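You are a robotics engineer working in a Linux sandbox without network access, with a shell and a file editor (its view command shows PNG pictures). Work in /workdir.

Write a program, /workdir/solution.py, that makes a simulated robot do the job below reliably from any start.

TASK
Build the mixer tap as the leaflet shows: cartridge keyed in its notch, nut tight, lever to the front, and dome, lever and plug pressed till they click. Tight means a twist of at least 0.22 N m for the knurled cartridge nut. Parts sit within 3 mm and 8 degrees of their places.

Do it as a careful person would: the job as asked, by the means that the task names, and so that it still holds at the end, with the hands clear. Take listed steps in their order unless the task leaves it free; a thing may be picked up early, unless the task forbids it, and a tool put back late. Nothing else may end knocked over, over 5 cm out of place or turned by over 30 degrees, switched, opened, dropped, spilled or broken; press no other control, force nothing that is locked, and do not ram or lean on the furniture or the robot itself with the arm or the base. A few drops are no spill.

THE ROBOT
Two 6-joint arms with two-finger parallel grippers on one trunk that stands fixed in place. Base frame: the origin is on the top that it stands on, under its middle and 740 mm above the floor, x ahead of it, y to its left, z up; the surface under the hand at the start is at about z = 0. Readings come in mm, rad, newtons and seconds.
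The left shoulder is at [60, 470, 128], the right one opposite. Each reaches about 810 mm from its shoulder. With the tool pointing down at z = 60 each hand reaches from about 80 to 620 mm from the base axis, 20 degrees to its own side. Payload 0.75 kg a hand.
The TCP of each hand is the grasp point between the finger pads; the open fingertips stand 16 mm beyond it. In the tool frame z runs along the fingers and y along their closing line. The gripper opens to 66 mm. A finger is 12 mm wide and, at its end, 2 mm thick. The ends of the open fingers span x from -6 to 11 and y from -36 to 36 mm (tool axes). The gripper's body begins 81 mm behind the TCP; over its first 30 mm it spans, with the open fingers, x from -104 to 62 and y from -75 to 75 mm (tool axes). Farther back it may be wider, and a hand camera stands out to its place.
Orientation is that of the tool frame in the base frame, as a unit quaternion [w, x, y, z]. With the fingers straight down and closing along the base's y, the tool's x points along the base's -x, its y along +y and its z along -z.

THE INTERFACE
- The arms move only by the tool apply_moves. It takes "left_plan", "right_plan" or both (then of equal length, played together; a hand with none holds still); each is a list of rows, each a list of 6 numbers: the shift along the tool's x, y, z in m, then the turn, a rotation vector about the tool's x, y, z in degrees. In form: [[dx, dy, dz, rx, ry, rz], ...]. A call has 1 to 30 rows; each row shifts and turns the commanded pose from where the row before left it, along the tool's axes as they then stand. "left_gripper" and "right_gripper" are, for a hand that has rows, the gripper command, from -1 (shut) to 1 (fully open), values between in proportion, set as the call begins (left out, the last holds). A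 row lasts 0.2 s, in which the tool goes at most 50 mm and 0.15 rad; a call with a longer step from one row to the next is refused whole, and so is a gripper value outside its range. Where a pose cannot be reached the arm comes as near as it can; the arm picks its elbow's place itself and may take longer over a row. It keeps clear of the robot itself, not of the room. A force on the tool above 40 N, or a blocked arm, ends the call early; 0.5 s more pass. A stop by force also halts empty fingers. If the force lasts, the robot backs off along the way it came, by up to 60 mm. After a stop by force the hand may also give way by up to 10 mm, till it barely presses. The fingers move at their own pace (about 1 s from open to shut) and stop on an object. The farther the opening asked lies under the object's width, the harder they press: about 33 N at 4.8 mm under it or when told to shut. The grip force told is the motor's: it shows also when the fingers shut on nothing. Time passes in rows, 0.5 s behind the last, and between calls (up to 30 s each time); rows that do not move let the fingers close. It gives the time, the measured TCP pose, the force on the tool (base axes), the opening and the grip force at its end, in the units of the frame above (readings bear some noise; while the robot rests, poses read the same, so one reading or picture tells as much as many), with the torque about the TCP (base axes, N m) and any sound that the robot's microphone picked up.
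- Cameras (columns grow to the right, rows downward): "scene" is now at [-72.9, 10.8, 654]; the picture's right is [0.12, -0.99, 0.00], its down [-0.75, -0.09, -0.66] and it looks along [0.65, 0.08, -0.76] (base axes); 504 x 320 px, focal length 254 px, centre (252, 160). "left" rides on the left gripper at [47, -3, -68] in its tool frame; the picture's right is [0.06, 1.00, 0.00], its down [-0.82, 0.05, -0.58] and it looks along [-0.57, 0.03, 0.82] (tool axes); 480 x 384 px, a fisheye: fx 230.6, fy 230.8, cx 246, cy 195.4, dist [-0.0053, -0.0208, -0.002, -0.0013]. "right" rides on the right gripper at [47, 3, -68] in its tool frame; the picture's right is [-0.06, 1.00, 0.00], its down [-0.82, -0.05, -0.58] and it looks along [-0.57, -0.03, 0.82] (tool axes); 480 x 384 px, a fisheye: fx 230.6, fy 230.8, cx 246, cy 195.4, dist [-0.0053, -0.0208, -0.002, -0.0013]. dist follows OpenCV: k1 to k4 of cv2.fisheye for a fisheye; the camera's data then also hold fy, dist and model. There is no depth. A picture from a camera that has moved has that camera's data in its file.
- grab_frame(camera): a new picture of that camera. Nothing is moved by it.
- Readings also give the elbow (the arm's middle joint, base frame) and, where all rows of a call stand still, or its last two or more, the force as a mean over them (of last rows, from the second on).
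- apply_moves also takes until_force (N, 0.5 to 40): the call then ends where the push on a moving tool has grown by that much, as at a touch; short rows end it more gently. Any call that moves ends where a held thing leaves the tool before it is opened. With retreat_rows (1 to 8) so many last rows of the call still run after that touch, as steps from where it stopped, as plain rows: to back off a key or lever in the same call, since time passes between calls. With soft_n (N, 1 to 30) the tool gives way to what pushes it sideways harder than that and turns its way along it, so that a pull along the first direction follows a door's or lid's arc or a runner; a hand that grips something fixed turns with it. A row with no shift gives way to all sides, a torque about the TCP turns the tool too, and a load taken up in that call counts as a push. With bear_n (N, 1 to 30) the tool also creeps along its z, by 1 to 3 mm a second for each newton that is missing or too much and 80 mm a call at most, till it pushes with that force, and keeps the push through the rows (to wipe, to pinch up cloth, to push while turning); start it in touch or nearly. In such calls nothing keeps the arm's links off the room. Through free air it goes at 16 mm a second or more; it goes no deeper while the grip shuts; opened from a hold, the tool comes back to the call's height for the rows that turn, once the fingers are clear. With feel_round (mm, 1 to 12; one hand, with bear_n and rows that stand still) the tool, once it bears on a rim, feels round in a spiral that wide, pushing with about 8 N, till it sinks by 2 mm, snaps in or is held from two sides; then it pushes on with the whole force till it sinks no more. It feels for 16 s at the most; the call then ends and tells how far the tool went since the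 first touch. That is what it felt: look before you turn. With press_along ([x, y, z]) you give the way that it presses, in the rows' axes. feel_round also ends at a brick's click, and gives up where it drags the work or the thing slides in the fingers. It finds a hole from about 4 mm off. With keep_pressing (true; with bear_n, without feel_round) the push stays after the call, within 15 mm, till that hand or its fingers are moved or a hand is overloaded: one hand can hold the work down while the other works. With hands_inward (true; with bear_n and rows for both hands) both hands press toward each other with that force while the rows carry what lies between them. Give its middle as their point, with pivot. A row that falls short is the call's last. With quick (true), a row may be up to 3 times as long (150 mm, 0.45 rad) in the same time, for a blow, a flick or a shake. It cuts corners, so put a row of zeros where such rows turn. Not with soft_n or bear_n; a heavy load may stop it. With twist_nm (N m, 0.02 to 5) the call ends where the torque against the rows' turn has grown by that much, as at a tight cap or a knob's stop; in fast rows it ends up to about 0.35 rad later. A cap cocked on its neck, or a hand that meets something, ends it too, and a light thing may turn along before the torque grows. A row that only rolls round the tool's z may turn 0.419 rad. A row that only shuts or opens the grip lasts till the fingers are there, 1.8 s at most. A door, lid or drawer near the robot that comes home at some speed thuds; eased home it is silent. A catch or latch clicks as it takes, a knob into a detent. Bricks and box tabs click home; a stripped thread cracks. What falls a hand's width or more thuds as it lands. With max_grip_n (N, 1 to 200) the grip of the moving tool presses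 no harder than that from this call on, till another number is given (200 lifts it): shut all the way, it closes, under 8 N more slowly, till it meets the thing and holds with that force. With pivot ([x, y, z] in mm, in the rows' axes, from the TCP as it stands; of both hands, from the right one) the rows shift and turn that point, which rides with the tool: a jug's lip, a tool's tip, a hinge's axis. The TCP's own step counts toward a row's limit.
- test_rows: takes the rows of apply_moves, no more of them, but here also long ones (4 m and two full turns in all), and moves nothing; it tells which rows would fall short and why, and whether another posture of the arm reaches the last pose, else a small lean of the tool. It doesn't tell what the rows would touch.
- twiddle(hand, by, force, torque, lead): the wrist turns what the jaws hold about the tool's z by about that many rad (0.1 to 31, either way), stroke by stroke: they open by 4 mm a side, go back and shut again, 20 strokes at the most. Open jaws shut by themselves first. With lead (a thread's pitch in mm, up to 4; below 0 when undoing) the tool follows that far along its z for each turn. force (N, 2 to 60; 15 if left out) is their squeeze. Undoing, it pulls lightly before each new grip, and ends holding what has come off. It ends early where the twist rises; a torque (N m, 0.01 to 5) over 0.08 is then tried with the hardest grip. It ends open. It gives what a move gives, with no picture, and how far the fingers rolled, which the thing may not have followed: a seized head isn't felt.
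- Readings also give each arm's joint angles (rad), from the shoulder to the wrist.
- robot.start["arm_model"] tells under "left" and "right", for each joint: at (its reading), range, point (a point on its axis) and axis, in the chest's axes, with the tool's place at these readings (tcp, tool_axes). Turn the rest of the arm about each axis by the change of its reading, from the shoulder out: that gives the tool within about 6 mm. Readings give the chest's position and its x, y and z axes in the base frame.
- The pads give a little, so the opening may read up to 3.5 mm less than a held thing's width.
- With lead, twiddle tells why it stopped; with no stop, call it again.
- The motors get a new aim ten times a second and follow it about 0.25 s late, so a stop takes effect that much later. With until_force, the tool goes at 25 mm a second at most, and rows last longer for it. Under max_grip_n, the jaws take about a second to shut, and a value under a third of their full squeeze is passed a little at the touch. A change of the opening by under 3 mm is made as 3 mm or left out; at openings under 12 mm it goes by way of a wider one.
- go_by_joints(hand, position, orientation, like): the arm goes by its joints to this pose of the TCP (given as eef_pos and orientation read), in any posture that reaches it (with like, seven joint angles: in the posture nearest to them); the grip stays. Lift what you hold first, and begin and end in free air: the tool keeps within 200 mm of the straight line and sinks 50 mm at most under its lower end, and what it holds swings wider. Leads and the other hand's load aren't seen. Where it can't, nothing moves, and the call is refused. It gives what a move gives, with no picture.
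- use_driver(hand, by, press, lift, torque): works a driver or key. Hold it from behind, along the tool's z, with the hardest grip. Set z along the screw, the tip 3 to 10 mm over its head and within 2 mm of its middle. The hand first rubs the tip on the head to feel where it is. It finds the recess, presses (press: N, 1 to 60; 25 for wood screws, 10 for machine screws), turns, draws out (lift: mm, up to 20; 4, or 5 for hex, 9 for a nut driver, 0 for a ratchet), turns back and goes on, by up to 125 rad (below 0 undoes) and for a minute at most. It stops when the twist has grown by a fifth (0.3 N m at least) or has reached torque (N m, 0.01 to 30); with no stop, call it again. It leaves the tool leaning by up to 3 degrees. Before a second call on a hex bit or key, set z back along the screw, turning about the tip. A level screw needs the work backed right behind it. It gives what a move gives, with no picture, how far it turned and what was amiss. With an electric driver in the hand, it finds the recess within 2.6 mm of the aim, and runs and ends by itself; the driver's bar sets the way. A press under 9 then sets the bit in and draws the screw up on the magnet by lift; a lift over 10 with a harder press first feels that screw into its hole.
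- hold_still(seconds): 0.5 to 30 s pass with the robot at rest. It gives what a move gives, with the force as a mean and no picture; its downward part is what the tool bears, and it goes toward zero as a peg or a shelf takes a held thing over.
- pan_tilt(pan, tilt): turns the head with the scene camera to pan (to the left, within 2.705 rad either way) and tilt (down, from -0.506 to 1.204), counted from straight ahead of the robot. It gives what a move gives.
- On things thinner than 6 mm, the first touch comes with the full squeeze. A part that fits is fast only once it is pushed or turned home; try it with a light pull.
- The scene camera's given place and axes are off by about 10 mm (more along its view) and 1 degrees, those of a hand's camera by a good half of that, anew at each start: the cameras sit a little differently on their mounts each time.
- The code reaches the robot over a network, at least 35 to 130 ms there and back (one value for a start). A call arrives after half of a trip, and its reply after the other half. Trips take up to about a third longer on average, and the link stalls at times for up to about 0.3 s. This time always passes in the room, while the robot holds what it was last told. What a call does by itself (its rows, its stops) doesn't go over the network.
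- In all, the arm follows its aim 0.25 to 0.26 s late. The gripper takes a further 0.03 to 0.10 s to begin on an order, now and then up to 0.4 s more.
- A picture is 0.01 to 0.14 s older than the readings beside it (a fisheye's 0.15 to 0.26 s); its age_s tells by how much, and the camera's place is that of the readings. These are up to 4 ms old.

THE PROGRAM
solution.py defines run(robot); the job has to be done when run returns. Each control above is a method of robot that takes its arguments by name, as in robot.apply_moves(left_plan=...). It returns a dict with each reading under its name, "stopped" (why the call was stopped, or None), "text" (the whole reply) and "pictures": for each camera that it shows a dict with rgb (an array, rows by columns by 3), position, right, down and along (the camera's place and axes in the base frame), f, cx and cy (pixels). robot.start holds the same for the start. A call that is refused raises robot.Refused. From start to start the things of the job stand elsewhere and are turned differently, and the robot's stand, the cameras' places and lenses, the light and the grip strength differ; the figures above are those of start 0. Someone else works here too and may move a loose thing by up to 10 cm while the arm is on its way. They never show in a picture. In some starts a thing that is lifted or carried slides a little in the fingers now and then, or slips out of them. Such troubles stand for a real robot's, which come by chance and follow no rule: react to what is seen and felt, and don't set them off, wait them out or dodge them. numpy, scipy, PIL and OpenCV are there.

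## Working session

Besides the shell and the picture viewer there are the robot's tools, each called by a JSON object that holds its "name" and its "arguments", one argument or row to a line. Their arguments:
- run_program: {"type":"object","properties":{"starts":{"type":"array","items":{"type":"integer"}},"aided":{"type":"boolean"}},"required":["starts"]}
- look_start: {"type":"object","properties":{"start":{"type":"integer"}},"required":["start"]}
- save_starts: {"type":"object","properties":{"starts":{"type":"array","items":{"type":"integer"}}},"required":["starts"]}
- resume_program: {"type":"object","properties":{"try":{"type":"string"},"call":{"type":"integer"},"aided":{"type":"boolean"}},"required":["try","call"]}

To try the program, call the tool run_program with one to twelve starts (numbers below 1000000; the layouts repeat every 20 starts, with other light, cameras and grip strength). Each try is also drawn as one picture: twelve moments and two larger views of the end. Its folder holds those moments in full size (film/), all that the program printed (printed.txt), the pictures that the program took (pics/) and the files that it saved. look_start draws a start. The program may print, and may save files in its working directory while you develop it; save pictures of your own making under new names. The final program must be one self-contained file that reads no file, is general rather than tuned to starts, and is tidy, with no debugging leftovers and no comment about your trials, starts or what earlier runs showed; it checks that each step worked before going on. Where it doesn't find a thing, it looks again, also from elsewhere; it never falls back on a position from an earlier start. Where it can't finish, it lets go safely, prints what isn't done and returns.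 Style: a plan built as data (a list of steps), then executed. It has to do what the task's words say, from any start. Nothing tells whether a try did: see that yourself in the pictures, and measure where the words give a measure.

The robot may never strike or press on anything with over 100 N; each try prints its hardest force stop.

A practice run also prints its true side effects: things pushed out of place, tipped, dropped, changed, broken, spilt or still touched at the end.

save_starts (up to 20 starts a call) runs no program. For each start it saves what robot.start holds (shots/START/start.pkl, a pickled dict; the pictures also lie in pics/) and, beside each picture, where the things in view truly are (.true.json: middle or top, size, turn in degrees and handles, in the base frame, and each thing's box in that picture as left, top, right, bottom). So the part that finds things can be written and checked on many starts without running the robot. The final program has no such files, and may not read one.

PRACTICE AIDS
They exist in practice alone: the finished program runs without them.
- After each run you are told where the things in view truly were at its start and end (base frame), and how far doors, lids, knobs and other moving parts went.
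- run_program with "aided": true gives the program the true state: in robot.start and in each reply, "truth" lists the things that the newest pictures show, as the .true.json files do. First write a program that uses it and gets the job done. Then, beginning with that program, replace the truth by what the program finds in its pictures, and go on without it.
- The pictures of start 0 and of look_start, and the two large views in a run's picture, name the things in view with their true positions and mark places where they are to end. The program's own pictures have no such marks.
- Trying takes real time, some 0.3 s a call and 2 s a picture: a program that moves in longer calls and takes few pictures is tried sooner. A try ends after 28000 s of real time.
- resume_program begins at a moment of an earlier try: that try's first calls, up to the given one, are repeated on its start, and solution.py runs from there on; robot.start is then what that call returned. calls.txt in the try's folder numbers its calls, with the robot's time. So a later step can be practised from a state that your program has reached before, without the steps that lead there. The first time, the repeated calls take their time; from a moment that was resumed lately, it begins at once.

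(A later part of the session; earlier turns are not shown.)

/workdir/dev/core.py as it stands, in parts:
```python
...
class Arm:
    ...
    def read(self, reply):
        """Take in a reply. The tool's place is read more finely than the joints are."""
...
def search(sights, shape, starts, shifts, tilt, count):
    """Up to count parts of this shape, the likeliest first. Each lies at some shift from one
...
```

```bash
cd /workdir; cat src/b_view.py src/head.txt; cat dev/harness.py dev/exp_inject.py dev/off.py dev/sum.sh dev/inj.sh dev/res.sh dev/stub.sh
```

```text
# ------------------------------------------------------------------ outlines
# An outline is an array of edge samples. Each row holds a point, the edge's direction,
# the direction across the edge, and how the colour changes in that direction.

LIGHTER = np.full(3, 0.58)
WARMER = np.array([1.06, 0.0, -1.06])
REDDER = np.array([1.2, -1.2, 0.0])
BESIDE_WHITE = np.array([0.2, -0.4, -1.0])
PLAINER = np.array([-0.4, 0.3, 1.1])
DARKER, COOLER, CHANGED = -LIGHTER, -WARMER, np.zeros(3)


def line(a, b, across, change, count):
    a, b = np.array(a, float), np.array(b, float)
    points = a + (b - a) * ((np.arange(count) + 0.5) / count)[:, None]
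    return np.hstack([points, np.tile(np.r_[unit(b - a), across, change], (count, 1))])


def circle(radius, z, change, count, start=0.0, end=360.0):
    out = heading(start + (end - start) * (np.arange(count) + 0.5) / count)
    return np.hstack([radius * out + z * UP, np.cross(UP, out), out, np.tile(change, (count, 1))])


def sides(radius, low, high, change, count, eye):
    """The two edges of an upright cylinder as seen from eye."""
    towards = np.degrees(np.arctan2(eye[1], eye[0]))
    half = np.degrees(np.arccos(min(radius / (np.hypot(*eye[:2]) + 1e-9), 1)))
    return np.vstack([line(radius * out + low * UP, radius * out + high * UP, out, change, count)
                      for out in heading(np.array([towards - half, towards + half]))])


def box_edges(middle, half):
    edges = []
    for axis, signs in product(range(3), product((-1, 1), repeat=2)):
        across, along = np.insert(signs, axis, 0), np.eye(3)[axis] * half
        edge = middle + across * half
        edges.append(line(edge - along, edge + along, unit(across), CHANGED, int(half[axis] / 3) + 2))
    return np.vstack(edges)


def placed(T, outline):
    """An outline moved by a pose, or by each of an array of poses."""
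    points, turn = carry(T, outline[:, :3]), np.swapaxes(T[..., :3, :3], -1, -2)
    return np.concatenate([points, outline[:, 3:6] @ turn, outline[:, 6:9] @ turn, outline[:, 9:] + 0 * points], -1)


def drum(radius, low, high):
    """Corner points of a cylinder."""
    rim = radius * heading(np.arange(0.0, 360, 15))
    return np.vstack([rim + low * UP, rim + high * UP])


# ------------------------------------------------------------------ pictures

def pick(image, pixels):
    """Image values at an array of pixel places; zero outside the image."""
    flat = pixels.reshape(-1, 2).astype(np.float32)
    count = len(flat)
    flat = np.vstack([flat, np.zeros((1024 - count % 1024, 2), np.float32)]).reshape(-1, 1024, 2)
    values = cv2.remap(image, flat, None, cv2.INTER_LINEAR)
    return values.reshape(-1, *image.shape[2:])[:count].reshape(pixels.shape[:-1] + image.shape[2:])


def response(step, change):
    """How strongly colour steps go the way that an outline expects."""
    return np.where(np.any(change, -1), (step * change).sum(-1), 0.6 * np.linalg.norm(step, axis=-1))


class View:
    """A picture, its lens, the camera's pose and the pixels that nothing hides."""

    def __init__(self, picture):
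        self.rgb = cv2.GaussianBlur(np.asarray(picture["rgb"], np.float32), (0, 0), 0.6)
        self.focal = np.array([picture["f"], picture.get("fy", picture["f"])])
        self.centre = np.array([picture["cx"], picture["cy"]]) - 0.5
        self.fisheye = picture.get("dist")
        axes = np.array([picture["right"], picture["down"], picture["along"]]).T
        left, _, right = np.linalg.svd(axes)
        self.camera = pose(picture["position"], left @ right)
        self.blurred, self.grains = {}, {}
        self.white, self.registered = self.rgb.mean((0, 1)) + 4, False
        rows, columns = np.indices(self.rgb.shape[:2])
        self.clear = np.zeros(rows.shape, np.float32)
        self.clear[3:-3, 3:-3] = 1
        if self.fisheye is not None:
            self.clear[np.hypot(columns - self.centre[0], rows - self.centre[1]) > self.focal[0]] = 0

    def pixels(self, points):
        """Pixel places of points that are given in the camera's frame."""
        off_axis = np.hypot(points[..., 0], points[..., 1]) + 1e-9
        angle = np.minimum(np.arctan2(off_axis, points[..., 2]), 1.5)
        if self.fisheye is None:
            radius = np.tan(angle)
        else:
            radius = angle * np.polyval([*self.fisheye[::-1], 1], angle * angle)
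        return points[..., :2] * (radius / off_axis)[..., None] * self.focal + self.centre

    def seen(self, points):
        return self.pixels(carry(inverse(self.camera), points))

    def without(self, solids):
        """The mask of clear pixels, less those that the given convex solids cover."""
        clear = self.clear.copy()
        for corners in solids:
            ahead = carry(inverse(self.camera), corners)
            ahead = ahead[ahead[:, 2] > 0]
            if len(ahead) > 2:
                cv2.fillConvexPoly(clear, cv2.convexHull(self.pixels(ahead).round().astype(np.int32)), 0)
        return clear

    def balance(self, points, clear):
        """Take the usual colour at these points as the measure of all colours."""
        places = self.seen(points)
        places = places[pick(clear, places) > 0.99]
        if len(places):
            self.white = np.median(pick(self.rgb, places), 0) + 4

    def tinted(self, colours, tint):
        """Which colours lie within the bounds tint."""
        shades = np.log((colours + 4) / self.white) @ [[1 / 3, 1, -0.5], [1 / 3, 0, 1], [1 / 3, -1, -0.5]]
        return ((shades > np.min(tint, 1)) & (shades < np.max(tint, 1))).all(-1)

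    def project(self, outline):
        """Pixel places and outward normals of an outline given in the camera's frame."""
        points = outline[..., :3]
        places = self.pixels(points)
        along = unit(self.pixels(points + 0.1 * outline[..., 3:6]) - places)
        normals = np.stack([along[..., 1], -along[..., 0]], -1)
        across = self.pixels(points + 0.1 * outline[..., 6:9]) - places
        return places, normals * np.sign((normals * across).sum(-1, keepdims=True))

    def match(self, outline, reach, clear):
        """For each sample: the best edge within reach pixels, its normal, whether there is
        one, and whether the sample is in sight."""
        places, normals = self.project(outline)
        offsets = span(reach + 2.5, 0.5)
        colours = pick(self.rgb, places[:, None] + offsets[:, None] * normals[:, None])
        steps, offsets = colours[:, 4:] - colours[:, :-4], offsets[2:-2]
        strength = response(steps, outline[:, None, 9:])
        peaks = (strength >= np.roll(strength, 1, 1)) & (strength > np.roll(strength, -1, 1))
        peaks &= (np.abs(offsets) <= reach + 0.5) & (strength > np.clip(colours[:, 2:-2].mean(-1) / 10, 4, 9))
        best = (peaks * np.minimum(strength, 70) * np.exp(-(offsets / reach) ** 2)).argmax(1)
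        # Colour is blurrier than brightness, so the whole step tells the edge's exact place.
        size = np.linalg.norm(steps, axis=-1)
        near = np.abs(offsets - offsets[best][:, None]) <= 1
        top, rows = np.clip((size * near).argmax(1), 1, len(offsets) - 2), np.arange(len(best))
        before, at, after = size[rows, top - 1], size[rows, top], size[rows, top + 1]
        fine = np.clip((before - after) / np.minimum(before - 2 * at + after, -1e-6), -1, 1) / 4
        edges = places + (offsets[top] + fine)[:, None] * normals
        in_sight = pick(clear, places) > 0.99
        return edges, normals, peaks.any(1) & in_sight & (pick(clear, edges) > 0.99), in_sight

    def rate(self, outlines, blur, clear):
        """Edge support, from 0 to 1, for each of many outlines given in the camera's frame."""
        places, normals = self.project(outlines)
        if blur not in self.blurred:
            self.blurred[blur] = cv2.GaussianBlur(self.rgb, (0, 0), blur)
        soft = self.blurred[blur]
        steps = pick(soft, places + blur * normals) - pick(soft, places - blur * normals)
        weights = pick(clear, places)
        support = np.clip(response(steps, outlines[..., 9:]) / 25, -0.3, 1)
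        return (support * weights).sum(-1) / (weights.sum(-1) + 0.2 * weights.shape[-1] + 1)

    def grain(self, blur):
        """For each pixel, a vector at twice the angle across the edges within blur pixels.
        It is 1 long at a clear edge and cancels out in clutter."""
        blur = 2 ** (round(2 * np.log2(max(blur, 1))) / 2)
        if blur not in self.grains:
            doubled = ((cv2.Sobel(self.rgb, -1, 1, 0) + 1j * cv2.Sobel(self.rgb, -1, 0, 1)) ** 2).sum(-1)
            doubled *= self.clear / (np.abs(doubled) + 40 ** 2)
            field = blur * cv2.GaussianBlur(np.dstack([doubled.real, doubled.imag]), (0, 0), blur)
            self.grains[blur] = field / np.maximum(np.linalg.norm(field, axis=-1, keepdims=True), 1)
        return self.grains[blur]


Fit = namedtuple("Fit", "values spread hits share")


def fit_edges(sights, spread, reaches, start=None, noise=1.0):
    """Find the parameters that lay outlines on the edges in pictures.

    A sight is a view, its mask of clear pixels, and a function from the parameters to an
    outline in its camera's frame. The parameters lie around zero with covariance spread."""
    prior = np.linalg.inv(spread)
    values = np.zeros(len(spread)) if start is None else np.array(start, float)
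    for reach in reaches:
        matches = [view.match(outline_at(values), reach, clear) for view, clear, outline_at in sights]
        edges, normals, found, in_sight = map(np.concatenate, zip(*matches))

        def misses(step):
            places = [view.pixels(outline_at(values + step)[:, :3]) for view, _, outline_at in sights]
            return ((np.vstack(places) - edges) * normals).sum(1)

        miss, slope = slopes(misses, len(values))
        for _ in range(4):
            weights = found / (1 + (3 * miss / reach) ** 2) / (noise * max(1, reach / 3)) ** 2
            information = slope.T @ (slope * weights[:, None]) + prior
            step = -np.linalg.solve(information, slope.T @ (weights * miss) + prior @ values)
            values, miss = values + step, miss + slope @ step
    hits = (found * np.exp(-miss ** 2)).sum()
    return Fit(values, np.linalg.inv(information), hits, hits / max(in_sight.sum(), 1))
"""Builds the mixer tap on its board with two soft arms and their hand cameras.

The board is found in the scene picture. Every picture of a hand's camera is fitted to the
board's edges, which tells where that hand truly is; parts are found by fitting their
outlines. PLAN lists the parts in the leaflet's order. Each is taken, lined up with the tap's
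axis, lowered, made fast and looked at again; after a mishap the board is surveyed anew.
"""
import pickle, os, sys, time, numpy as np
np.set_printoptions(precision=2,suppress=True,linewidth=200)
NAMES={'black base ring':'black ring','white slide ring':'white ring','swivel spout':'spout','blue tap cartridge':'cartridge','knurled cartridge nut':'nut','chrome dome':'dome','tap lever':'lever','red lever plug':'plug'}
class Spy:
    """development only: counts and logs the calls"""
    def __init__(s,robot,n=0):
        s.__dict__.update(robot=robot,n=n,last=robot.start,truth=robot.start.get('truth'),f=open('log.txt','a'),k=0,picture=None,g=open('replies.txt','a'))
        s.y0=([t['centre'][1] for t in s.truth or [] if t['name']=='tap body']+[None])[0]
    def log(s,*a):
        print(f'[{s.n} {s.last.get("time_s",0):.0f}s]',*a,file=s.f,flush=True)
    def __getattr__(s,name):
        t=getattr(s.robot,name)
        if name in('start','Refused'): return t
        def call(**kw):
            s.n+=1
            r=t(**kw)
            if r.get('truth'): s.truth=r['truth']
            if name=='grab_frame': s.picture=r['pictures'][kw['camera']]
            else:
                s.last=r
                print(f'#{s.n}',name,{k:(np.round(v,4).tolist() if 'plan' in k else v) for k,v in kw.items()},'\n',r['text'].split('truth')[0],file=s.g,flush=True)
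                head=[l for l in r['text'].split('\n') if not l.startswith(('left','right','chest','head pan','time_s','truth','stops so far'))]
                if head or r['stopped']: s.log('   >>',name,{k:v for k,v in kw.items() if 'plan' not in k},r['stopped'],'|',' '.join(head)[:500])
            return r
        return call
    def keep(s,tag,view=None,**what):
        s.k+=1
        small=dict(camera=view.camera,clear=np.packbits(view.clear>0.5),white=view.white,registered=view.registered)
        pickle.dump(dict(tag=tag,pic=s.picture,truth=s.truth,n=s.n,small=small,y0=s.y0,**what),open(f'v{s.k:03d}.pkl','wb'))
        return s.k
    def true(s,name,T):
        from core import carry,yaw_of,wrap
        if not s.truth or s.y0 is None: return ''
        ts=[t for t in s.truth if NAMES.get(t['name'])==name]
        if not ts: return 'TRUE unseen'
        def miss(t): return carry(T,{'spout':(71,0,42.5),'lever':(37,0,19),'cartridge':(2,0,34.5)}.get(name,(0,0,t['size'][2]/2)))-np.array(t['centre'])+[275,s.y0,0]
        t=min(ts,key=lambda t:np.linalg.norm(miss(t)))
        return f"| ERR {miss(t).round(1)} tilt {t['tilt']}"+(f" dyaw {wrap(yaw_of(T)-t['yaw']+(0 if name=='spout' else 90)):.0f}" if name in('spout','lever','cartridge') else '')
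def save(job,name):
    r=job.robot;job.robot=None
    for a in job.arms:a.robot=None
    pickle.dump((job,r.n,r.y0),open(f'ck_{name}.pkl','wb'));job.robot=r
    for a in job.arms:a.robot=r
    r.log('CHECKPOINT',name,'call',r.n)
def restore(robot,path):
    job,n,y0=pickle.load(open(path,'rb'));job.robot=Spy(robot,n);job.robot.y0=y0
    for a in job.arms:
        a.robot=job.robot; a.__dict__.setdefault("astray",False)
        if a.side+'_eef_pos' in robot.start:
            d=np.linalg.norm(np.array(robot.start[a.side+'_eef_pos'])-a.reply[a.side+'_eef_pos'])
            if d>3 and a.reply['time_s']==max(b.reply['time_s'] for b in job.arms): raise SystemExit(f'replay differs by {d} mm')
    return job
def true_parts(truth):
    from core import upright,pose,rotation,carry
    y0=[t for t in truth if t['name']=='tap body'][0]['centre'][1];out=[]
    for t in truth:
        n={'black base ring':'black ring','white slide ring':'white ring','swivel spout':'spout','blue tap cartridge':'cartridge','knurled cartridge nut':'nut','chrome dome':'dome','tap lever':'lever','red lever plug':'plug'}.get(t['name'])
        if not n: continue
        c=np.array(t['centre'])-[275,y0,0];yaw=t['yaw']-(90 if n in('cartridge','lever') else 0)
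        off={'spout':(71,0,42.5),'lever':(37,0,19),'cartridge':(2,0,34.5)}.get(n,(0,0,t['size'][2]/2))
        T=pose(c,rotation((0,0,yaw))@rotation((0,t['tilt'] if n in('spout','lever') else 0,0)))@pose(-np.array(off))
        out.append((n,T))
    return out
def tell(robot,*names):
    y0=[t for t in robot.start['truth'] if t['name']=='tap body'] if robot.start.get('truth') else None
    for t in robot.truth or []:
        if any(n in t['name'] for n in names): robot.log('      TRUE',t['name'],t['centre'],t['yaw'],t['tilt'],t['foot_top_z'],{k:v for k,v in t.items() if k not in('name','centre','yaw','tilt','foot_top_z','size','box')})
"""Practice only: lets parts fall on the way to the tap, to exercise the recovery."""
import core
from core import *
from harness import *
P=1.0; ONLY=None; SEED=0
class Clumsy(Job):
    def put_on(self,step,part,arm,end):
        n=sum(p.fitted for p in self.parts)
        done=self.__dict__.setdefault('dropped',set())
        rng=np.random.default_rng([int(abs(self.arms[0].rest[0])*1e4),n,SEED])
        if n in done or rng.random()>P or (ONLY and step.name not in ONLY): return core.Job0.put_on(self,step,part,arm,end)
        done.add(n)
        a=arm.tool()@part.in_hand;b=upright(*self.axis(),self.top()+22,end)
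        d=difference(b,a);mid=nudged(a,d*rng.uniform(0.1,0.95));mid[2,3]=b[2,3]
        while arm.solve(mid@inverse(part.in_hand)) is None: mid=nudged(mid,difference(b,mid)*.3)
        self.travel(arm,mid@inverse(part.in_hand))
        self.note('DROP',step.name,mid[:3,3])
        T=nudged(arm.tool(),np.r_[unit(d[:3]*[1,1,0])*15,0,0,0])
        arm.follow(arm.line_to(T),**{arm.side+'_gripper':1.0})
        arm.lost=True;part.pose=arm.tool()@part.in_hand
        raise Trouble('dropped on purpose')
core.Job0=core.Job;core.Job=Clumsy;core.ATTEMPTS=4
run=core.run
"""offline planning on checkpoints"""
import sys; sys.path.insert(0,'/workdir/dev')
from vv import *
import exp_inject, time, core
class R:
    def log(s,*a): print(*a)
    def true(s,*a): return ''
def job(path):
    j,n,y0=pickle.load(open('/workdir/runs/'+path,'rb'));j.robot=R();j.failed_holds=[];return j
class Stop(Exception): pass
def ap(self,*a): raise Stop
core.Job0.approach=ap
#!/bin/bash
# usage: sum.sh RUN [width]
cd /workdir/runs; for d in $1*; do echo "== $d"; grep "DROP\|TROUBLE\|study\|turn up\|put down\|left the tool\|Traceback" $d/log.txt | sed 's/^\[\([0-9]*\) [0-9]*s\] */\1 /; s/\[ *\([0-9]\.[0-9]*\) [^]]*\] | ERR/\1 ERR/' | tr -s ' ' | cut -c1-${2:-130} | head -${3:-30}; tail -1 $d/printed.txt | grep -i "stopped\|error" | cut -c1-150; done
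#!/bin/bash
# usage: inj.sh "python list or None" P SEED
cd /workdir; bash dev/build.sh
printf "import sys; sys.path.insert(0,'/workdir/dev')\nimport exp_inject as e\ne.ONLY=$1;e.P=${2:-1};e.SEED=${3:-0}\nrun=e.run\n" > solution.py
#!/bin/bash
# usage: res.sh RUN_DIR STEP [LAST]   (resume at ck_stepSTEP, run to step LAST)
cd /workdir; bash dev/build.sh
cat > solution.py <<EOT
import sys; sys.path.insert(0,'/workdir/dev')
from core import *
from harness import *
def run(robot):
    job=restore(robot,'/workdir/runs/$1/ck_step$2.pkl')
    steps=list(PLAN[$2:])
    while len(steps)>9-${3:-9}:
        save(job, f"step{len(PLAN) - len(steps)}")
        job.fit(steps); steps.pop(0)
    if not steps:
        for aim in AIMS: job.swivel(aim)
    job.clear_hands()
EOT
grep "CHECKPOINT step$2" runs/$1/log.txt
#!/bin/bash
cd /workdir; bash dev/build.sh
printf "import sys; sys.path.insert(0,'/workdir/dev')\nfrom core import run\n" > solution.py
```

```bash
cd /workdir; bash dev/sum.sh 046 150 40
```

```text
== 046_start61
132 TROUBLE spout a pose is out of reach
132 put down spout [157.4 205.72 21.78] tilt 20 lean 17
183 study spout 3 [152.05 214.11 44.74] tilt 20 0.65 ERR [ 0.6 0.6 -0.5] tilt 20 dyaw -0
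442 DROP lever [ 69.12 -31.34 183.64]
443 TROUBLE lever dropped on purpose
488 study lever 3 [ 52.17 -23.56 43.59] tilt 29 0.7 ERR [-0.1 -0.3 -0.3] tilt 30 dyaw 0
488 turn up lever right cost 72 tilt 29 lean 33 room [1.61 1.73 5.21]
504 put down lever [ 90. -120. 12.] tilt 0 lean 5
520 study lever 3 [ 88.77 -121.1 23.8 ] tilt 1 0.67 ERR [-0.1 -0.2 0.3] tilt 0 dyaw 0
591 DROP plug [ 26.32 -112.77 193.9 ]
592 TROUBLE plug dropped on purpose
637 study plug 3 [-47.41 -95.91 19.07] tilt 3 0.71 ERR [0.6 0.1 0.1] tilt 0
649 >> apply_moves {} stopped in row 3 (right hand): the held thing left the tool; the commanded pose is now the measured one | stopped in row 3 (righ
649 TROUBLE plug the plug has slipped out of the hand
695 study plug 3 [-39.14 -89.55 19.2 ] tilt 2 0.72 ERR [-0.1 -0.5 0.2] tilt 0
706 TROUBLE plug the plug is not in the hand as it should be
753 study plug 3 [-33.96 -85.15 19.38] tilt 2 0.72 ERR [ 0. -0.1 0.4] tilt 0
768 TROUBLE plug the plug is not in the hand as it should be
Stopped: the plug could not be fitted. Not done: plug, pointing the spout
== 046_start62
381 DROP lever [108.87 -51.08 183.7 ]
382 TROUBLE lever dropped on purpose
428 study lever 3 [107.34 -57.37 30.14] tilt 21 0.63 ERR [ 0.2 -0.6 0.2] tilt 22 dyaw -1
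500 DROP plug [ 48.84 -197.89 193.9 ]
501 TROUBLE plug dropped on purpose
546 study plug 3 [ 108.74 -251.57 20.77] tilt 64 0.62 ERR [ 0.7 -0.6 -0.2] tilt 65
546 turn up plug right cost 59 tilt 64 lean 29 room [15.08 inf 0.67]
561 put down plug [ 90.52 -239.31 14.68] tilt 7 lean 28
576 study plug 3 [ 90.13 -239.46 18.97] tilt 1 0.77 ERR [ 0.1 -0.5 -0. ] tilt 0
== 046_start63
122 TROUBLE spout a pose is out of reach
122 put down spout [157.4 205.72 21.78] tilt 20 lean 16
173 study spout 3 [151.17 204.39 45.69] tilt 21 0.69 ERR [0.1 0.6 0.1] tilt 20 dyaw -0
450 DROP lever [ 48.64 -23.36 183.84]
451 TROUBLE lever dropped on purpose
496 study lever 3 [ 50.88 -21.03 35.27] tilt 4 0.63 ERR [-2.9 32.2 -0.2] tilt 0 dyaw -51
570 DROP plug [ 11.97 -51.37 193.9 ]
571 TROUBLE plug dropped on purpose
617 study plug 3 [ 209.82 -166.19 7.92] tilt 1 0.75 ERR [-0.2 -0.2 0.9] tilt 0
Stopped: a pose is out of reach. Not done: pointing the spout
== 046_start64
376 DROP lever [ 91.63 -42.65 182.44]
377 TROUBLE lever dropped on purpose
422 study lever 3 [ 86.62 -36.42 24.5 ] tilt 2 0.66 ERR [-0.1 0.3 1.3] tilt 0 dyaw 0
472 DROP plug [ 21.89 -77.9 193.9 ]
473 TROUBLE plug dropped on purpose
518 study plug 3 [ -5.94 5.67 156.57] tilt 37 [ 0.28 110.17 0.28 50.32 0.24 49.78 0.23 7.25 0.23 79.95] TRUE unseen
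562 study plug 3 [ -81.54 -400.24 9.48] tilt 92 0.58 ERR [ 0.5 -0.2 0.5] tilt 90
562 turn up plug right cost 167 tilt 92 lean 18 room [9.67 inf 4.18]
586 TROUBLE plug the plug is not in the hand as it should be
672 study plug 3 [ -81.59 -400.28 9.37] tilt 91 0.6 ERR [ 0.4 -0.3 0.4] tilt 90
672 turn up plug right cost 172 tilt 91 lean 15 room [5.08 inf 5.78]
696 TROUBLE plug the plug is not in the hand as it should be
780 study plug 3 [ -81.68 -400.32 9.16] tilt 90 0.59 ERR [ 0.3 -0.3 0.2] tilt 90
780 turn up plug right cost 179 tilt 90 lean 1 room [3.4 inf 8.08]
797 TROUBLE plug a pose is out of reach
Stopped: the plug could not be fitted. Not done: plug, pointing the spout
== 046_start65
367 DROP lever [ 92.15 -43.17 183.69]
368 TROUBLE lever dropped on purpose
414 study lever 3 [ 92.99 -43.17 23.82] tilt 1 0.66 ERR [ 0.2 0.3 -0.1] tilt 0 dyaw 1
471 DROP plug [ 24.03 -99.21 193.9 ]
472 TROUBLE plug dropped on purpose
520 study plug 3 [ 46.64 -113.86 18.72] tilt 179 0.68 ERR [ 0.6 0.1 -0.3] tilt 180
520 turn up plug right cost 236 tilt 179 lean 55 room [12. inf 0.63]
536 put down plug [ 36.75 -148.14 22.29] tilt 90 lean 36
551 study plug 3 [ 30.08 -150.74 21.03] tilt 90 0.68 ERR [ 0.1 -0.7 0. ] tilt 90
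551 turn up plug right cost 79 tilt 90 lean 45 room [40.74 inf 1.14]
566 put down plug [ 30.78 -209.62 14.19] tilt 7 lean 38
581 study plug 3 [ 30.93 -210.2 19.16] tilt 1 0.76 ERR [-0.1 -0.2 0.2] tilt 0
== 046_start66
410 DROP lever [ 8.17 -4.12 183.53]
411 TROUBLE lever dropped on purpose
459 study lever 3 [ 6.29 -6.41 129.17] tilt 45 0.3 ERR [-23.7 106.2 78.5] tilt 85 dyaw 142
499 study lever 3 [ -29.92 -124.2 32.73] tilt 85 0.54 ERR [ 0.2 -0.7 -0.6] tilt 85 dyaw 34
499 turn up lever right cost 110 tilt 85 lean 15 room [15.71 0.24 5.54]
518 put down lever [ -19.65 -155.97 32.8 ] tilt 90 lean 16
534 study lever 3 [ -27.45 -155.85 33.1 ] tilt 89 0.58 ERR [ 0.2 -0.9 -0.1] tilt 89 dyaw 83
534 turn up lever right cost 106 tilt 89 lean 15 room [30.29 0.24 9.1 ]
550 put down lever [ -19.65 -155.97 32.8 ] tilt 90 lean 15
566 study lever 3 [ -30.95 -152.71 33.19] tilt 89 0.58 ERR [ 0.4 -1. 0.3] tilt 89 dyaw 87
566 turn up lever right cost 105 tilt 89 lean 15 room [28.92 0.24 9.76]
582 put down lever [ -19.65 -155.97 32.8 ] tilt 90 lean 16
599 study lever 3 [ -31.63 -153.57 33.12] tilt 89 0.57 ERR [ 0.1 -1.1 0.1] tilt 90 dyaw 87
599 turn up lever right cost 105 tilt 89 lean 15 room [29.62 0.24 9.84]
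614 put down lever [ -19.65 -155.97 32.8 ] tilt 90 lean 17
629 study lever 3 [ -27.37 -155.17 32.99] tilt 89 0.56 ERR [ 0.3 0.6 -4.1] tilt 89 dyaw 85
629 turn up lever left cost 100 tilt 89 lean 46 room [9.73 0.81 1.49]
646 put down lever [ -1.45 -149.31 14.78] tilt 8 lean 34
665 study lever 3 [ -0.61 -147.09 24.16] tilt 2 0.6 ERR [-0. -0.6 0.3] tilt 0 dyaw 1
731 DROP plug [ 38.12 -160.87 193.9 ]
732 TROUBLE plug dropped on purpose
780 study plug 3 [ 71.21 -190.08 19.4 ] tilt 176 0.69 ERR [ 0.2 -0.1 0.4] tilt 180
780 turn up plug right cost 233 tilt 176 lean 41 room [35.67 inf 0.94]
796 put down plug [ 36.98 -209.56 21.56] tilt 93 lean 46
800 put down plug [ 35.78 -206.05 20.82] tilt 90 lean 38
803 put down plug [ 35.79 -206.07 20.83] tilt 90 lean 32
818 study plug 3 [ 59.77 -197.04 21.42] tilt 90 0.1 ERR [-0.2 -0. 0.4] tilt 90
818 turn up plug right cost 80 tilt 90 lean 45 room [34.1 inf 1.12]
833 put down plug [ 30.72 -209.51 12.8 ] tilt 7 lean 36
848 study plug 3 [ 32.41 -209.4 19.24] tilt 1 0.72 ERR [ 0.4 -0.4 0.2] tilt 0
== 046_start67
169 TROUBLE white ring the white ring is not in the hand as it should be
212 study white ring 3 [-0.68 -0.24 94.62] tilt 6 0.59 ERR [ 0.3 -1.2 -0.4] tilt 1
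393 DROP lever [119.91 -56.3 182.43]
394 TROUBLE lever dropped on purpose
439 study lever 3 [ 86.79 -35.94 24.08] tilt 2 0.63 ERR [ 0.7 0.5 -0.8] tilt 0 dyaw 1
510 DROP plug [ 11. -37.89 193.9 ]
511 TROUBLE plug dropped on purpose
557 study plug 3 [155.35 -9.02 21.36] tilt 90 0.71 ERR [ 0.4 -1. 0.4] tilt 90
557 turn up plug left cost 92 tilt 90 lean 25 room [11.13 inf 0.71]
574 put down plug [ -30.72 -149.51 12.88] tilt 7 lean 61
592 study plug 3 [ -34.96 -147.55 19.09] tilt 1 0.74 ERR [ 0. -0.5 0.1] tilt 0
== 046_start68
375 DROP lever [ 28.75 -12.86 183.8 ]
376 TROUBLE lever dropped on purpose
421 study lever 3 [ 103.26 -100.2 25.24] tilt 173 0.51 ERR [ 0.3 -0.2 -1.2] tilt 173 dyaw -180
421 turn up lever right cost 256 tilt 173 lean 42 room [4.54 2.88 7.08]
438 put down lever [ 11.94 -209.76 36.43] tilt 92 lean 48
453 study lever 3 [ -2.75 -207.33 32.6 ] tilt 88 0.54 ERR [-1.5 -1.1 -2.2] tilt 88 dyaw -78
453 turn up lever right cost 103 tilt 88 lean 13 room [31.34 0.24 10.2 ]
470 put down lever [ -19.65 -215.97 32.8 ] tilt 90 lean 29
484 study lever 3 [ -21.66 -212.5 33.07] tilt 89 0.59 ERR [ 0.2 -0.2 1.1] tilt 88 dyaw -80
484 turn up lever right cost 108 tilt 89 lean 15 room [42.77 0.24 7.9 ]
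499 put down lever [ -4.49 -178.66 21.51] tilt 23 lean 60
514 study lever 3 [ -9.22 -183. 24.16] tilt 1 0.61 ERR [ 0. -0.6 -0.2] tilt 0 dyaw 1
563 DROP plug [ 8.68 -33.31 193.9 ]
564 TROUBLE plug dropped on purpose
612 study plug 3 [ 27.71 -167.57 20.94] tilt 65 0.68 ERR [ 0.7 0.4 -0.1] tilt 65
612 turn up plug right cost 59 tilt 65 lean 50 room [39.32 inf 0.62]
627 put down plug [ 30. -150. 12.] tilt 0 lean 17
642 study plug 3 [ 30.64 -150.48 19.09] tilt 1 0.77 ERR [-0.4 -0.5 0.1] tilt 0
```

```bash
cd /workdir; for s in 61 63; do echo "=== $s"; grep -n -B28 -A3 "TROUBLE spout" runs/046_start$s/log.txt | cut -c1-220 | head -70; done
```

```text
=== 61
108-[103 136s]    axis body [ 0.24  0.47 24.76] 67 0.61
109-[104 137s]     down 98 (98.1) [ 0.36  0.37 97.38] tilt 0.2 yaw -21.4 F [-2.49  6.21  0.  ] w 56.3
110-[105 138s]     down 70 (70.7) [ 0.23 -0.28 71.98] tilt 0.4 yaw -21.1 F [-0.2 -1.3  2.6] w 56.3
111-[106 140s]     down 50 (49.4) [-0.26 -0.84 49.68] tilt 0.1 yaw -21.3 F [1.3 0.4 3. ] w 56.3
112-[109 142s] look 33 check white ring (93, 0.86) [-0.06  0.01  0.11  0.09 -0.01  0.  ]
113-[109 142s]    inspect white ring [ 0.48  2.2  38.83] tilt 1.9 yaw -21.3 38 0.76 [0.63 0.72 0.22 0.26 0.32 0.32 0.31 0.33 0.19] | ERR [-0.6  2.3  2.8] tilt 0
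114-[109 142s] CHECKPOINT step2 call 109
115-[109 142s] plan spout left cost 6 room [10.76  4.42 37.03] side 125 end 165 hand yaw -145 lean 15
116-[110 144s] route left [143.18 106.61 126.88] room 31 top 186
117-[113 150s] look 34 spot spout (85, 0.74) [-1.02  0.01 -0.17 -0.13  0.27 -0.16]
118-[113 150s]    spot [145.4  103.94  19.99] [ 0.   -0.   -0.19 -0.43  0.8   0.46] 90 0.66 0.64 | ERR [-0.1 -0.3 -0.6] tilt 3 dyaw 1
119-[113 150s]    key 0 | ERR [-0.1 -0.3 -0.6] tilt 3 dyaw 1
120-[115 152s] look 35 spot spout (76, 0.72) [-0.28 -0.06 -0.02 -0.01  0.01  0.02]
121-[115 152s]    spot [145.26 104.37  19.78] [-0.14  0.43 -0.21 -0.25  0.16  0.04] 87 0.64 0.63 | ERR [-0.1  0.3 -1.1] tilt 3 dyaw 1
122-[118 154s] look 36 spot spout (60, 0.62) [-0.07  0.16 -0.11 -0.01 -0.04  0.05]
123-[118 154s]    spot [145.08 104.09  20.77] [-0.18 -0.29  0.99  0.01  0.01  0.14] 74 0.62 0.6 | ERR [-0.5  0.  -0.1] tilt 3 dyaw 1
124-[122 158s]    at [-0.04  0.04  0.02  0.03 -0.04  0.01]
125-[123 160s]    shut 56.8 24.6 [-0.08 -0.33  0.14 -0.05  0.02  0.03]
126-[124 160s] look 37 hold spout (60, 0.65) [-0.11  0.17 -0.09 -0.   -0.02  0.04]
127-[124 160s]    hold 56.8 [ 0.12 -0.1  -0.28  0.23 -0.42 -0.65] 71 0.63 0.61 tilt 2.9 | ERR [-0.7  0.3 -0.9] tilt 2 dyaw 1
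128-[126 161s] look 38 hold spout (61, 0.66) [ 0.01  0.09 -0.07 -0.   -0.01  0.03]
129-[126 161s]    hold 56.8 [-2.66  0.49  0.67 -0.79 -4.09 -0.48] 68 0.58 0.56 tilt 3.9 | ERR [-0.4  0.5 -0.2] tilt 4 dyaw 0
130-[128 163s] look 39 hold spout (60, 0.65) [-0.1   0.04 -0.09 -0.02  0.03  0.01]
131-[128 163s]    hold 56.6 [-2.33  0.3   6.41 -0.64 -3.65 -0.3 ] 72 0.56 0.55 tilt 3.7 | ERR [-0.1  0.4 -1. ] tilt 4 dyaw 0
132-[130 164s] look 40 hold spout (69, 0.72) [-0.07  0.06 -0.13 -0.   -0.01  0.01]
133-[130 164s]    hold 56.3 [-3.65  0.05  0.1  -0.56 -4.82 -0.14] 70 0.54 0.53 tilt 4.5 | ERR [ 0.2 -0.1  0.3] tilt 5 dyaw -0
134-[132 166s] look 41 hold spout (63, 0.62) [-0.16  0.06 -0.12  0.02 -0.02  0.01]
135-[132 166s]    hold 56.0 [-7.75 -0.66  2.14  1.52 -9.76 -1.81] 83 0.63 0.61 tilt 9.9 | ERR [-1.5  0.1 -3.9] tilt 5 dyaw 0
136:[132 166s] TROUBLE spout a pose is out of reach
137-[132 166s]    put down spout [157.4  205.72  21.78] tilt 20 lean 17
138-[132 166s] route left [140.74 210.87  94.29] room 20 top 137
139-[135 171s] look 42 hold spout (78, 0.84) [ 0.62  0.17  0.37 -0.04 -0.04 -0.04]
=== 63
106-[101 140s] look 32 check white ring (102, 0.85) [ 0.2   0.16  0.04 -0.07 -0.03 -0.01]
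107-[101 140s]    inspect white ring [-0.97  0.2  39.06] tilt 1.4 yaw -19.9 48 0.87 [0.82 0.82 0.49 0.35 0.36 0.27 0.32 0.27 0.17] | ERR [-0.   0.3  3.1] tilt 0
108-[101 140s] CHECKPOINT step2 call 101
109-[101 140s] plan spout left cost 7 room [10.71  4.42 38.13] side 125 end 165 hand yaw -146 lean 15
110-[102 142s] route left [142.23 106.98 128.18] room 21 top 163
111-[105 148s] look 33 spot spout (94, 0.69) [-0.45  0.67 -0.2  -0.01 -0.08 -0.04]
112-[105 148s]    spot [144.87 103.15  21.96] [-0.06 -0.56  0.42 -0.05  0.6   0.66] 89 0.62 0.61 | ERR [-1.  -1.2  1.5] tilt 3 dyaw 1
113-[105 148s]    key 1 | ERR [-1.  -1.2  1.5] tilt 3 dyaw 1
114-[107 150s] look 34 spot spout (78, 0.65) [ 0.01  0.39 -0.15 -0.04 -0.01  0.02]
115-[107 150s]    spot [145.03 103.41  22.7 ] [ 0.16  0.26  0.74 -0.32 -0.08  0.19] 79 0.58 0.57 | ERR [-1.1 -0.7  1.8] tilt 3 dyaw 1
116-[110 153s] look 35 spot spout (57, 0.62) [-0.23  0.44 -0.01 -0.05 -0.    0.04]
117-[110 153s]    spot [144.9  103.86  23.02] [-0.13  0.45  0.32 -0.02  0.18  0.42] 73 0.62 0.6 | ERR [-1.7 -0.2  2.1] tilt 3 dyaw 1
118-[110 153s]    at [ 0.25 -0.42  1.05  0.21 -0.13  0.3 ]
119-[111 154s]    shut 56.8 30.6 [ 0.14 -0.25  1.54  0.46 -0.26  0.13]
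120-[112 154s] look 36 hold spout (58, 0.66) [-0.08  0.31 -0.08 -0.03 -0.01  0.02]
121-[112 154s]    hold 56.8 [ 0.04 -0.01 -0.23 -0.12  0.42 -0.36] 71 0.67 0.65 tilt 2.5 | ERR [-1.3 -0.1  1.5] tilt 2 dyaw 2
122-[114 156s] look 37 hold spout (57, 0.66) [-0.13  0.24 -0.07 -0.03 -0.    0.  ]
123-[114 156s]    hold 56.8 [-0.95  0.36  0.52 -0.37 -1.06 -0.1 ] 70 0.64 0.62 tilt 1.0 | ERR [-1.8 -0.5  1.8] tilt 1 dyaw 1
124-[116 158s] look 38 hold spout (64, 0.73) [-0.02  0.23 -0.01 -0.03  0.01  0.01]
125-[116 158s]    hold 56.8 [-0.52 -0.17  0.13 -0.3  -0.78 -0.06] 64 0.56 0.55 tilt 0.7 | ERR [-2.2 -0.2  1.4] tilt 1 dyaw 1
126-[118 159s] look 39 hold spout (70, 0.76) [ 0.13  0.11  0.07 -0.02  0.    0.01]
127-[118 159s]    hold 56.6 [-2.92  0.13  0.48 -1.3  -5.34 -1.1 ] 71 0.61 0.59 tilt 5.1 | ERR [-1.2 -0.   1.6] tilt 6 dyaw -0
128-[120 161s] look 40 hold spout (74, 0.76) [ 0.09 -0.02  0.01 -0.02 -0.01 -0.02]
129-[120 161s]    hold 56.6 [-0.9   0.25  0.3  -0.41 -1.36 -0.16] 69 0.58 0.56 tilt 1.2 | ERR [-1.5  0.5  1.4] tilt 2 dyaw 0
130-[120 161s] route left [  1.16  -2.67 192.44] room 21 top 192
131-[122 166s] look 41 hold spout (95, 0.77) [ 0.37 -0.07  0.04 -0.   -0.06 -0.03]
132-[122 166s]    hold 55.6 [ -8.63  -0.21  -1.82   0.71 -18.27   0.39] 61 0.46 0.45 tilt 17.8 | ERR [-1.2  8.7  8.1] tilt 31 dyaw -6
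133-[122 166s]    axis body [-0.68 -0.16 24.37] 49 0.5
134:[122 166s] TROUBLE spout a pose is out of reach
135-[122 166s]    put down spout [157.4  205.72  21.78] tilt 20 lean 16
136-[122 166s] route left [145.07 205.49  84.08] room 32 top 208
137-[125 172s] look 42 hold spout (65, 0.82) [-0.07 -0.33  0.05  0.08  0.04 -0.07]
```

```bash
cd /workdir; cat > dev/sp.py <<'E'
import re,glob,sys
for d in sorted(glob.glob('runs/04[0-9]_start*')+glob.glob('runs/03[4-9]_start*')):
    try: L=open(d+'/log.txt').read().split('\n')
    except: continue
    i=[k for k,l in enumerate(L) if 'plan spout' in l]
    if not i: continue
    k=i[0];out=[];f=None
    pl=L[k].split('] ',1)[1]
    for l in L[k+1:]:
        if 'CHECKPOINT' in l or 'TROUBLE' in l: end=l.split('] ',1)[1][:40];break
        if ' shut ' in l: f=l.split('shut')[1].split()[1]
        if '  hold ' in l:
            v=re.search(r'\[([^\]]*)\]',l.split('hold')[1]).group(1).split();out.append(round(float(v[4])))
    print(d[5:],re.sub(r'room.*side','side',pl)[11:],'F',f,out,end)
E
python dev/sp.py
```

```text
034_start5 left cost 6 side 125 end 165 hand yaw -146 lean 15 F 29.2 [0, -3, -3, -5, -5] TROUBLE spout dropped on purpose
034_start8 left cost 7 side 125 end 165 hand yaw -145 lean 15 F 33.3 [1, -3, -4, -1, 0] TROUBLE spout dropped on purpose
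036_start0 left cost 7 side 125 end 165 hand yaw -146 lean 15 F 32.8 [0, -3, -5, -5, -2, -1, 0, 0] TROUBLE white ring the fingers met somet
036_start1 left cost 6 side 125 end 165 hand yaw -145 lean 15 F 32.0 [0, -4, -3, -4, -7, -1, 0, -1] TROUBLE white ring the white ring is no 
036_start12 left cost 7 side 125 end 180 hand yaw -146 lean 15 F 28.4 [0, -3, -3, -1, 0, -2, 1, 0] TROUBLE white ring the white ring is no 
036_start16 left cost 21 side 125 end 165 hand yaw -146 lean 20 F 33.2 [0, -1, -2, -1, -2, -1, 0, 0, -1, 0, 0] TROUBLE white ring the white ring is no 
036_start4 left cost 20 side 125 end 165 hand yaw -146 lean 20 F 33.0 [0, -3, -4, -4, 0] TROUBLE spout a pose is out of reach
036_start6 left cost 3 side 125 end 165 hand yaw 22 lean 15 F 32.8 [0, -6, -8, 0, 0] TROUBLE spout the spout has slipped out 
037_start0 left cost 7 side 125 end 165 hand yaw -146 lean 15 F 32.5 [2, -4, -4, -2, -2] TROUBLE spout dropped on purpose
037_start1 left cost 6 side 125 end 165 hand yaw -145 lean 15 F 32.9 [1, -3, -5, -4, -1] TROUBLE spout dropped on purpose
037_start12 left cost 7 side 125 end 180 hand yaw -145 lean 15 F 28.4 [1, -3, -3, -1, -1] TROUBLE spout dropped on purpose
037_start4 left cost 20 side 125 end 165 hand yaw -146 lean 20 F 32.8 [0, -4, -4, -2, -1] TROUBLE spout dropped on purpose
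038_start10 left cost 27 side 125 end 165 hand yaw -146 lean 20 F 32.6 [0, -3, -1, 0, -1, 0, 0, 0] CHECKPOINT step3 call 152
038_start13 left cost 7 side 125 end 180 hand yaw -145 lean 15 F 33.0 [2, -3, 0, 0, 0, 0, 0, -2] CHECKPOINT step3 call 135
038_start14 right cost 27 side -55 end 150 hand yaw 36 lean 35 F 32.5 [0, 0, 0, 0, 0, -2, 0, 2] CHECKPOINT step3 call 177
038_start15 left cost 16 side 125 end 165 hand yaw -146 lean 15 F 32.3 [1, -3, -1, 0, -1, 0, 0, 0] CHECKPOINT step3 call 134
039_start18 left cost 7 side 125 end 165 hand yaw -146 lean 15 F 28.9 [1, -3, -5, -4, -4, -1, 0, 0] CHECKPOINT step3 call 206
039_start23 left cost 6 side 125 end 165 hand yaw -146 lean 15 F 27.5 [0, -2, -3, -2, 0, -1, 0, -1] CHECKPOINT step3 call 134
039_start27 left cost 19 side 125 end 165 hand yaw -146 lean 20 F 33.5 [1, -2, -3, -1, 0, 0, 0, 0] CHECKPOINT step3 call 169
039_start33 left cost 7 side 125 end 165 hand yaw -146 lean 15 F 32.7 [0, -3, -2, 0, -1, -2, 0, 0] CHECKPOINT step3 call 140
039_start37 left cost 4 side 125 end 165 hand yaw 22 lean 15 F 33.3 [0, -1, -9, -6, 0, 0, 0, 0] CHECKPOINT step3 call 161
041_start41 left cost 10 side 125 end 165 hand yaw -145 lean 15 F 28.4 [0, -3, -3, -5, -2, -1, 0, 0] CHECKPOINT step3 call 151
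041_start42 left cost 7 side 125 end 165 hand yaw -146 lean 15 F 33.1 [2, -3, -3, -3, -2, -2, -1, -1] CHECKPOINT step3 call 171
041_start43 left cost 7 side 125 end 165 hand yaw -146 lean 15 F 24.7 [1, -3, -3, -6, -3, 0, 0, 0] CHECKPOINT step3 call 133
041_start44 right cost 31 side -55 end 150 hand yaw 37 lean 35 F 32.4 [0, 1, 0, 0, 0, -1, 0, 0] CHECKPOINT step3 call 137
041_start45 left cost 8 side 125 end 165 hand yaw -146 lean 15 F 32.9 [0, -4, -3, -5, -3, -1, 0, 0] CHECKPOINT step3 call 143
041_start46 left cost 4 side 125 end 165 hand yaw 21 lean 15 F 27.8 [0, -5, -3, -1, 0, 0, 0, -1] CHECKPOINT step3 call 158
041_start47 right cost 26 side -55 end 150 hand yaw 36 lean 35 F 32.7 [1, 0, 0, 0, 0, -1, 0, 1] CHECKPOINT step3 call 185
041_start48 left cost 9 side 125 end 165 hand yaw -146 lean 15 F 26.2 [0, -2, -4, -5, -9] TROUBLE spout a pose is out of reach
041_start50 left cost 20 side 125 end 165 hand yaw -146 lean 20 F 32.8 [1, -3, -4, -3, 0, 0, 0, -1, -2] CHECKPOINT step3 call 237
041_start51 left cost 6 side 125 end 165 hand yaw -146 lean 15 F 32.9 [0, -2, -2, -4, -4, -4, 0, 0] CHECKPOINT step3 call 134
045_start49 left cost 6 side 125 end 165 hand yaw -146 lean 15 F 33.1 [0, -3, -2, 0, 0, -3, 0, 0] CHECKPOINT step3 call 144
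045_start52 left cost 7 side 125 end 180 hand yaw -146 lean 15 F 32.1 [0, -1, -3, -3, -3, -4, 0, 0] CHECKPOINT step3 call 140
045_start53 left cost 7 side 125 end 180 hand yaw -145 lean 15 F 29.8 [1, -3, -4, 0, 0, 0, 0, -1] CHECKPOINT step3 call 158
045_start54 left cost 19 side 125 end 165 hand yaw -146 lean 15 F 32.5 [0, -3, -2, 0, 0, 0, 0, 0] CHECKPOINT step3 call 171
045_start55 left cost 14 side 125 end 165 hand yaw -146 lean 15 F 31.5 [0, -3, -2, 0, 0, 0, 0, 0] CHECKPOINT step3 call 416
045_start56 left cost 17 side 125 end 165 hand yaw -146 lean 20 F 30.2 [0, -4, -3, -4, 0, -1, 0, -1] CHECKPOINT step3 call 138
045_start57 left cost 4 side 125 end 165 hand yaw 22 lean 15 F 32.7 [1, -2, -10, -4, 0, 0, 0, 0] CHECKPOINT step3 call 144
045_start58 left cost 10 side 125 end 165 hand yaw -146 lean 15 F 27.6 [1, -3, -5, 0, 0, -2, -1, 0] CHECKPOINT step3 call 146
045_start59 left cost 6 side 125 end 165 hand yaw -146 lean 15 F 29.7 [0, -3, -4, -2, -1, -1, 0, -1] CHECKPOINT step3 call 270
045_start60 left cost 6 side 125 end 165 hand yaw -145 lean 15 F 25.9 [1, -3, -4, -5, -2, -4, -1, -1] CHECKPOINT step3 call 139
046_start61 left cost 6 side 125 end 165 hand yaw -145 lean 15 F 24.6 [0, -4, -4, -5, -10] TROUBLE spout a pose is out of reach
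046_start62 left cost 6 side 125 end 165 hand yaw -146 lean 15 F 32.7 [1, -4, -2, 0, 0, 0, 0, -1, -2] CHECKPOINT step3 call 140
046_start63 left cost 7 side 125 end 165 hand yaw -146 lean 15 F 30.6 [0, -1, -1, -5, -1, -18] TROUBLE spout a pose is out of reach
046_start64 left cost 19 side 125 end 165 hand yaw -146 lean 20 F 27.7 [0, -3, -3, -1, -1, -2, 0, -1] CHECKPOINT step3 call 165
046_start65 left cost 6 side 125 end 165 hand yaw -145 lean 15 F 32.2 [1, -4, -3, -1, 0, -1, 0, -1] CHECKPOINT step3 call 138
046_start66 left cost 5 side 125 end 165 hand yaw 21 lean 15 F 33.2 [0, -6, -11, 0, 0, 0, 0, 0] CHECKPOINT step3 call 141
046_start67 left cost 28 side 125 end 165 hand yaw -146 lean 20 F 32.8 [1, -4, -2, 0, 0, 0, 0, 0] CHECKPOINT step3 call 144
046_start68 left cost 6 side 125 end 165 hand yaw -146 lean 15 F 30.5 [0, -4, -5, -6, -1, 0, -1, 1] CHECKPOINT step3 call 134
```

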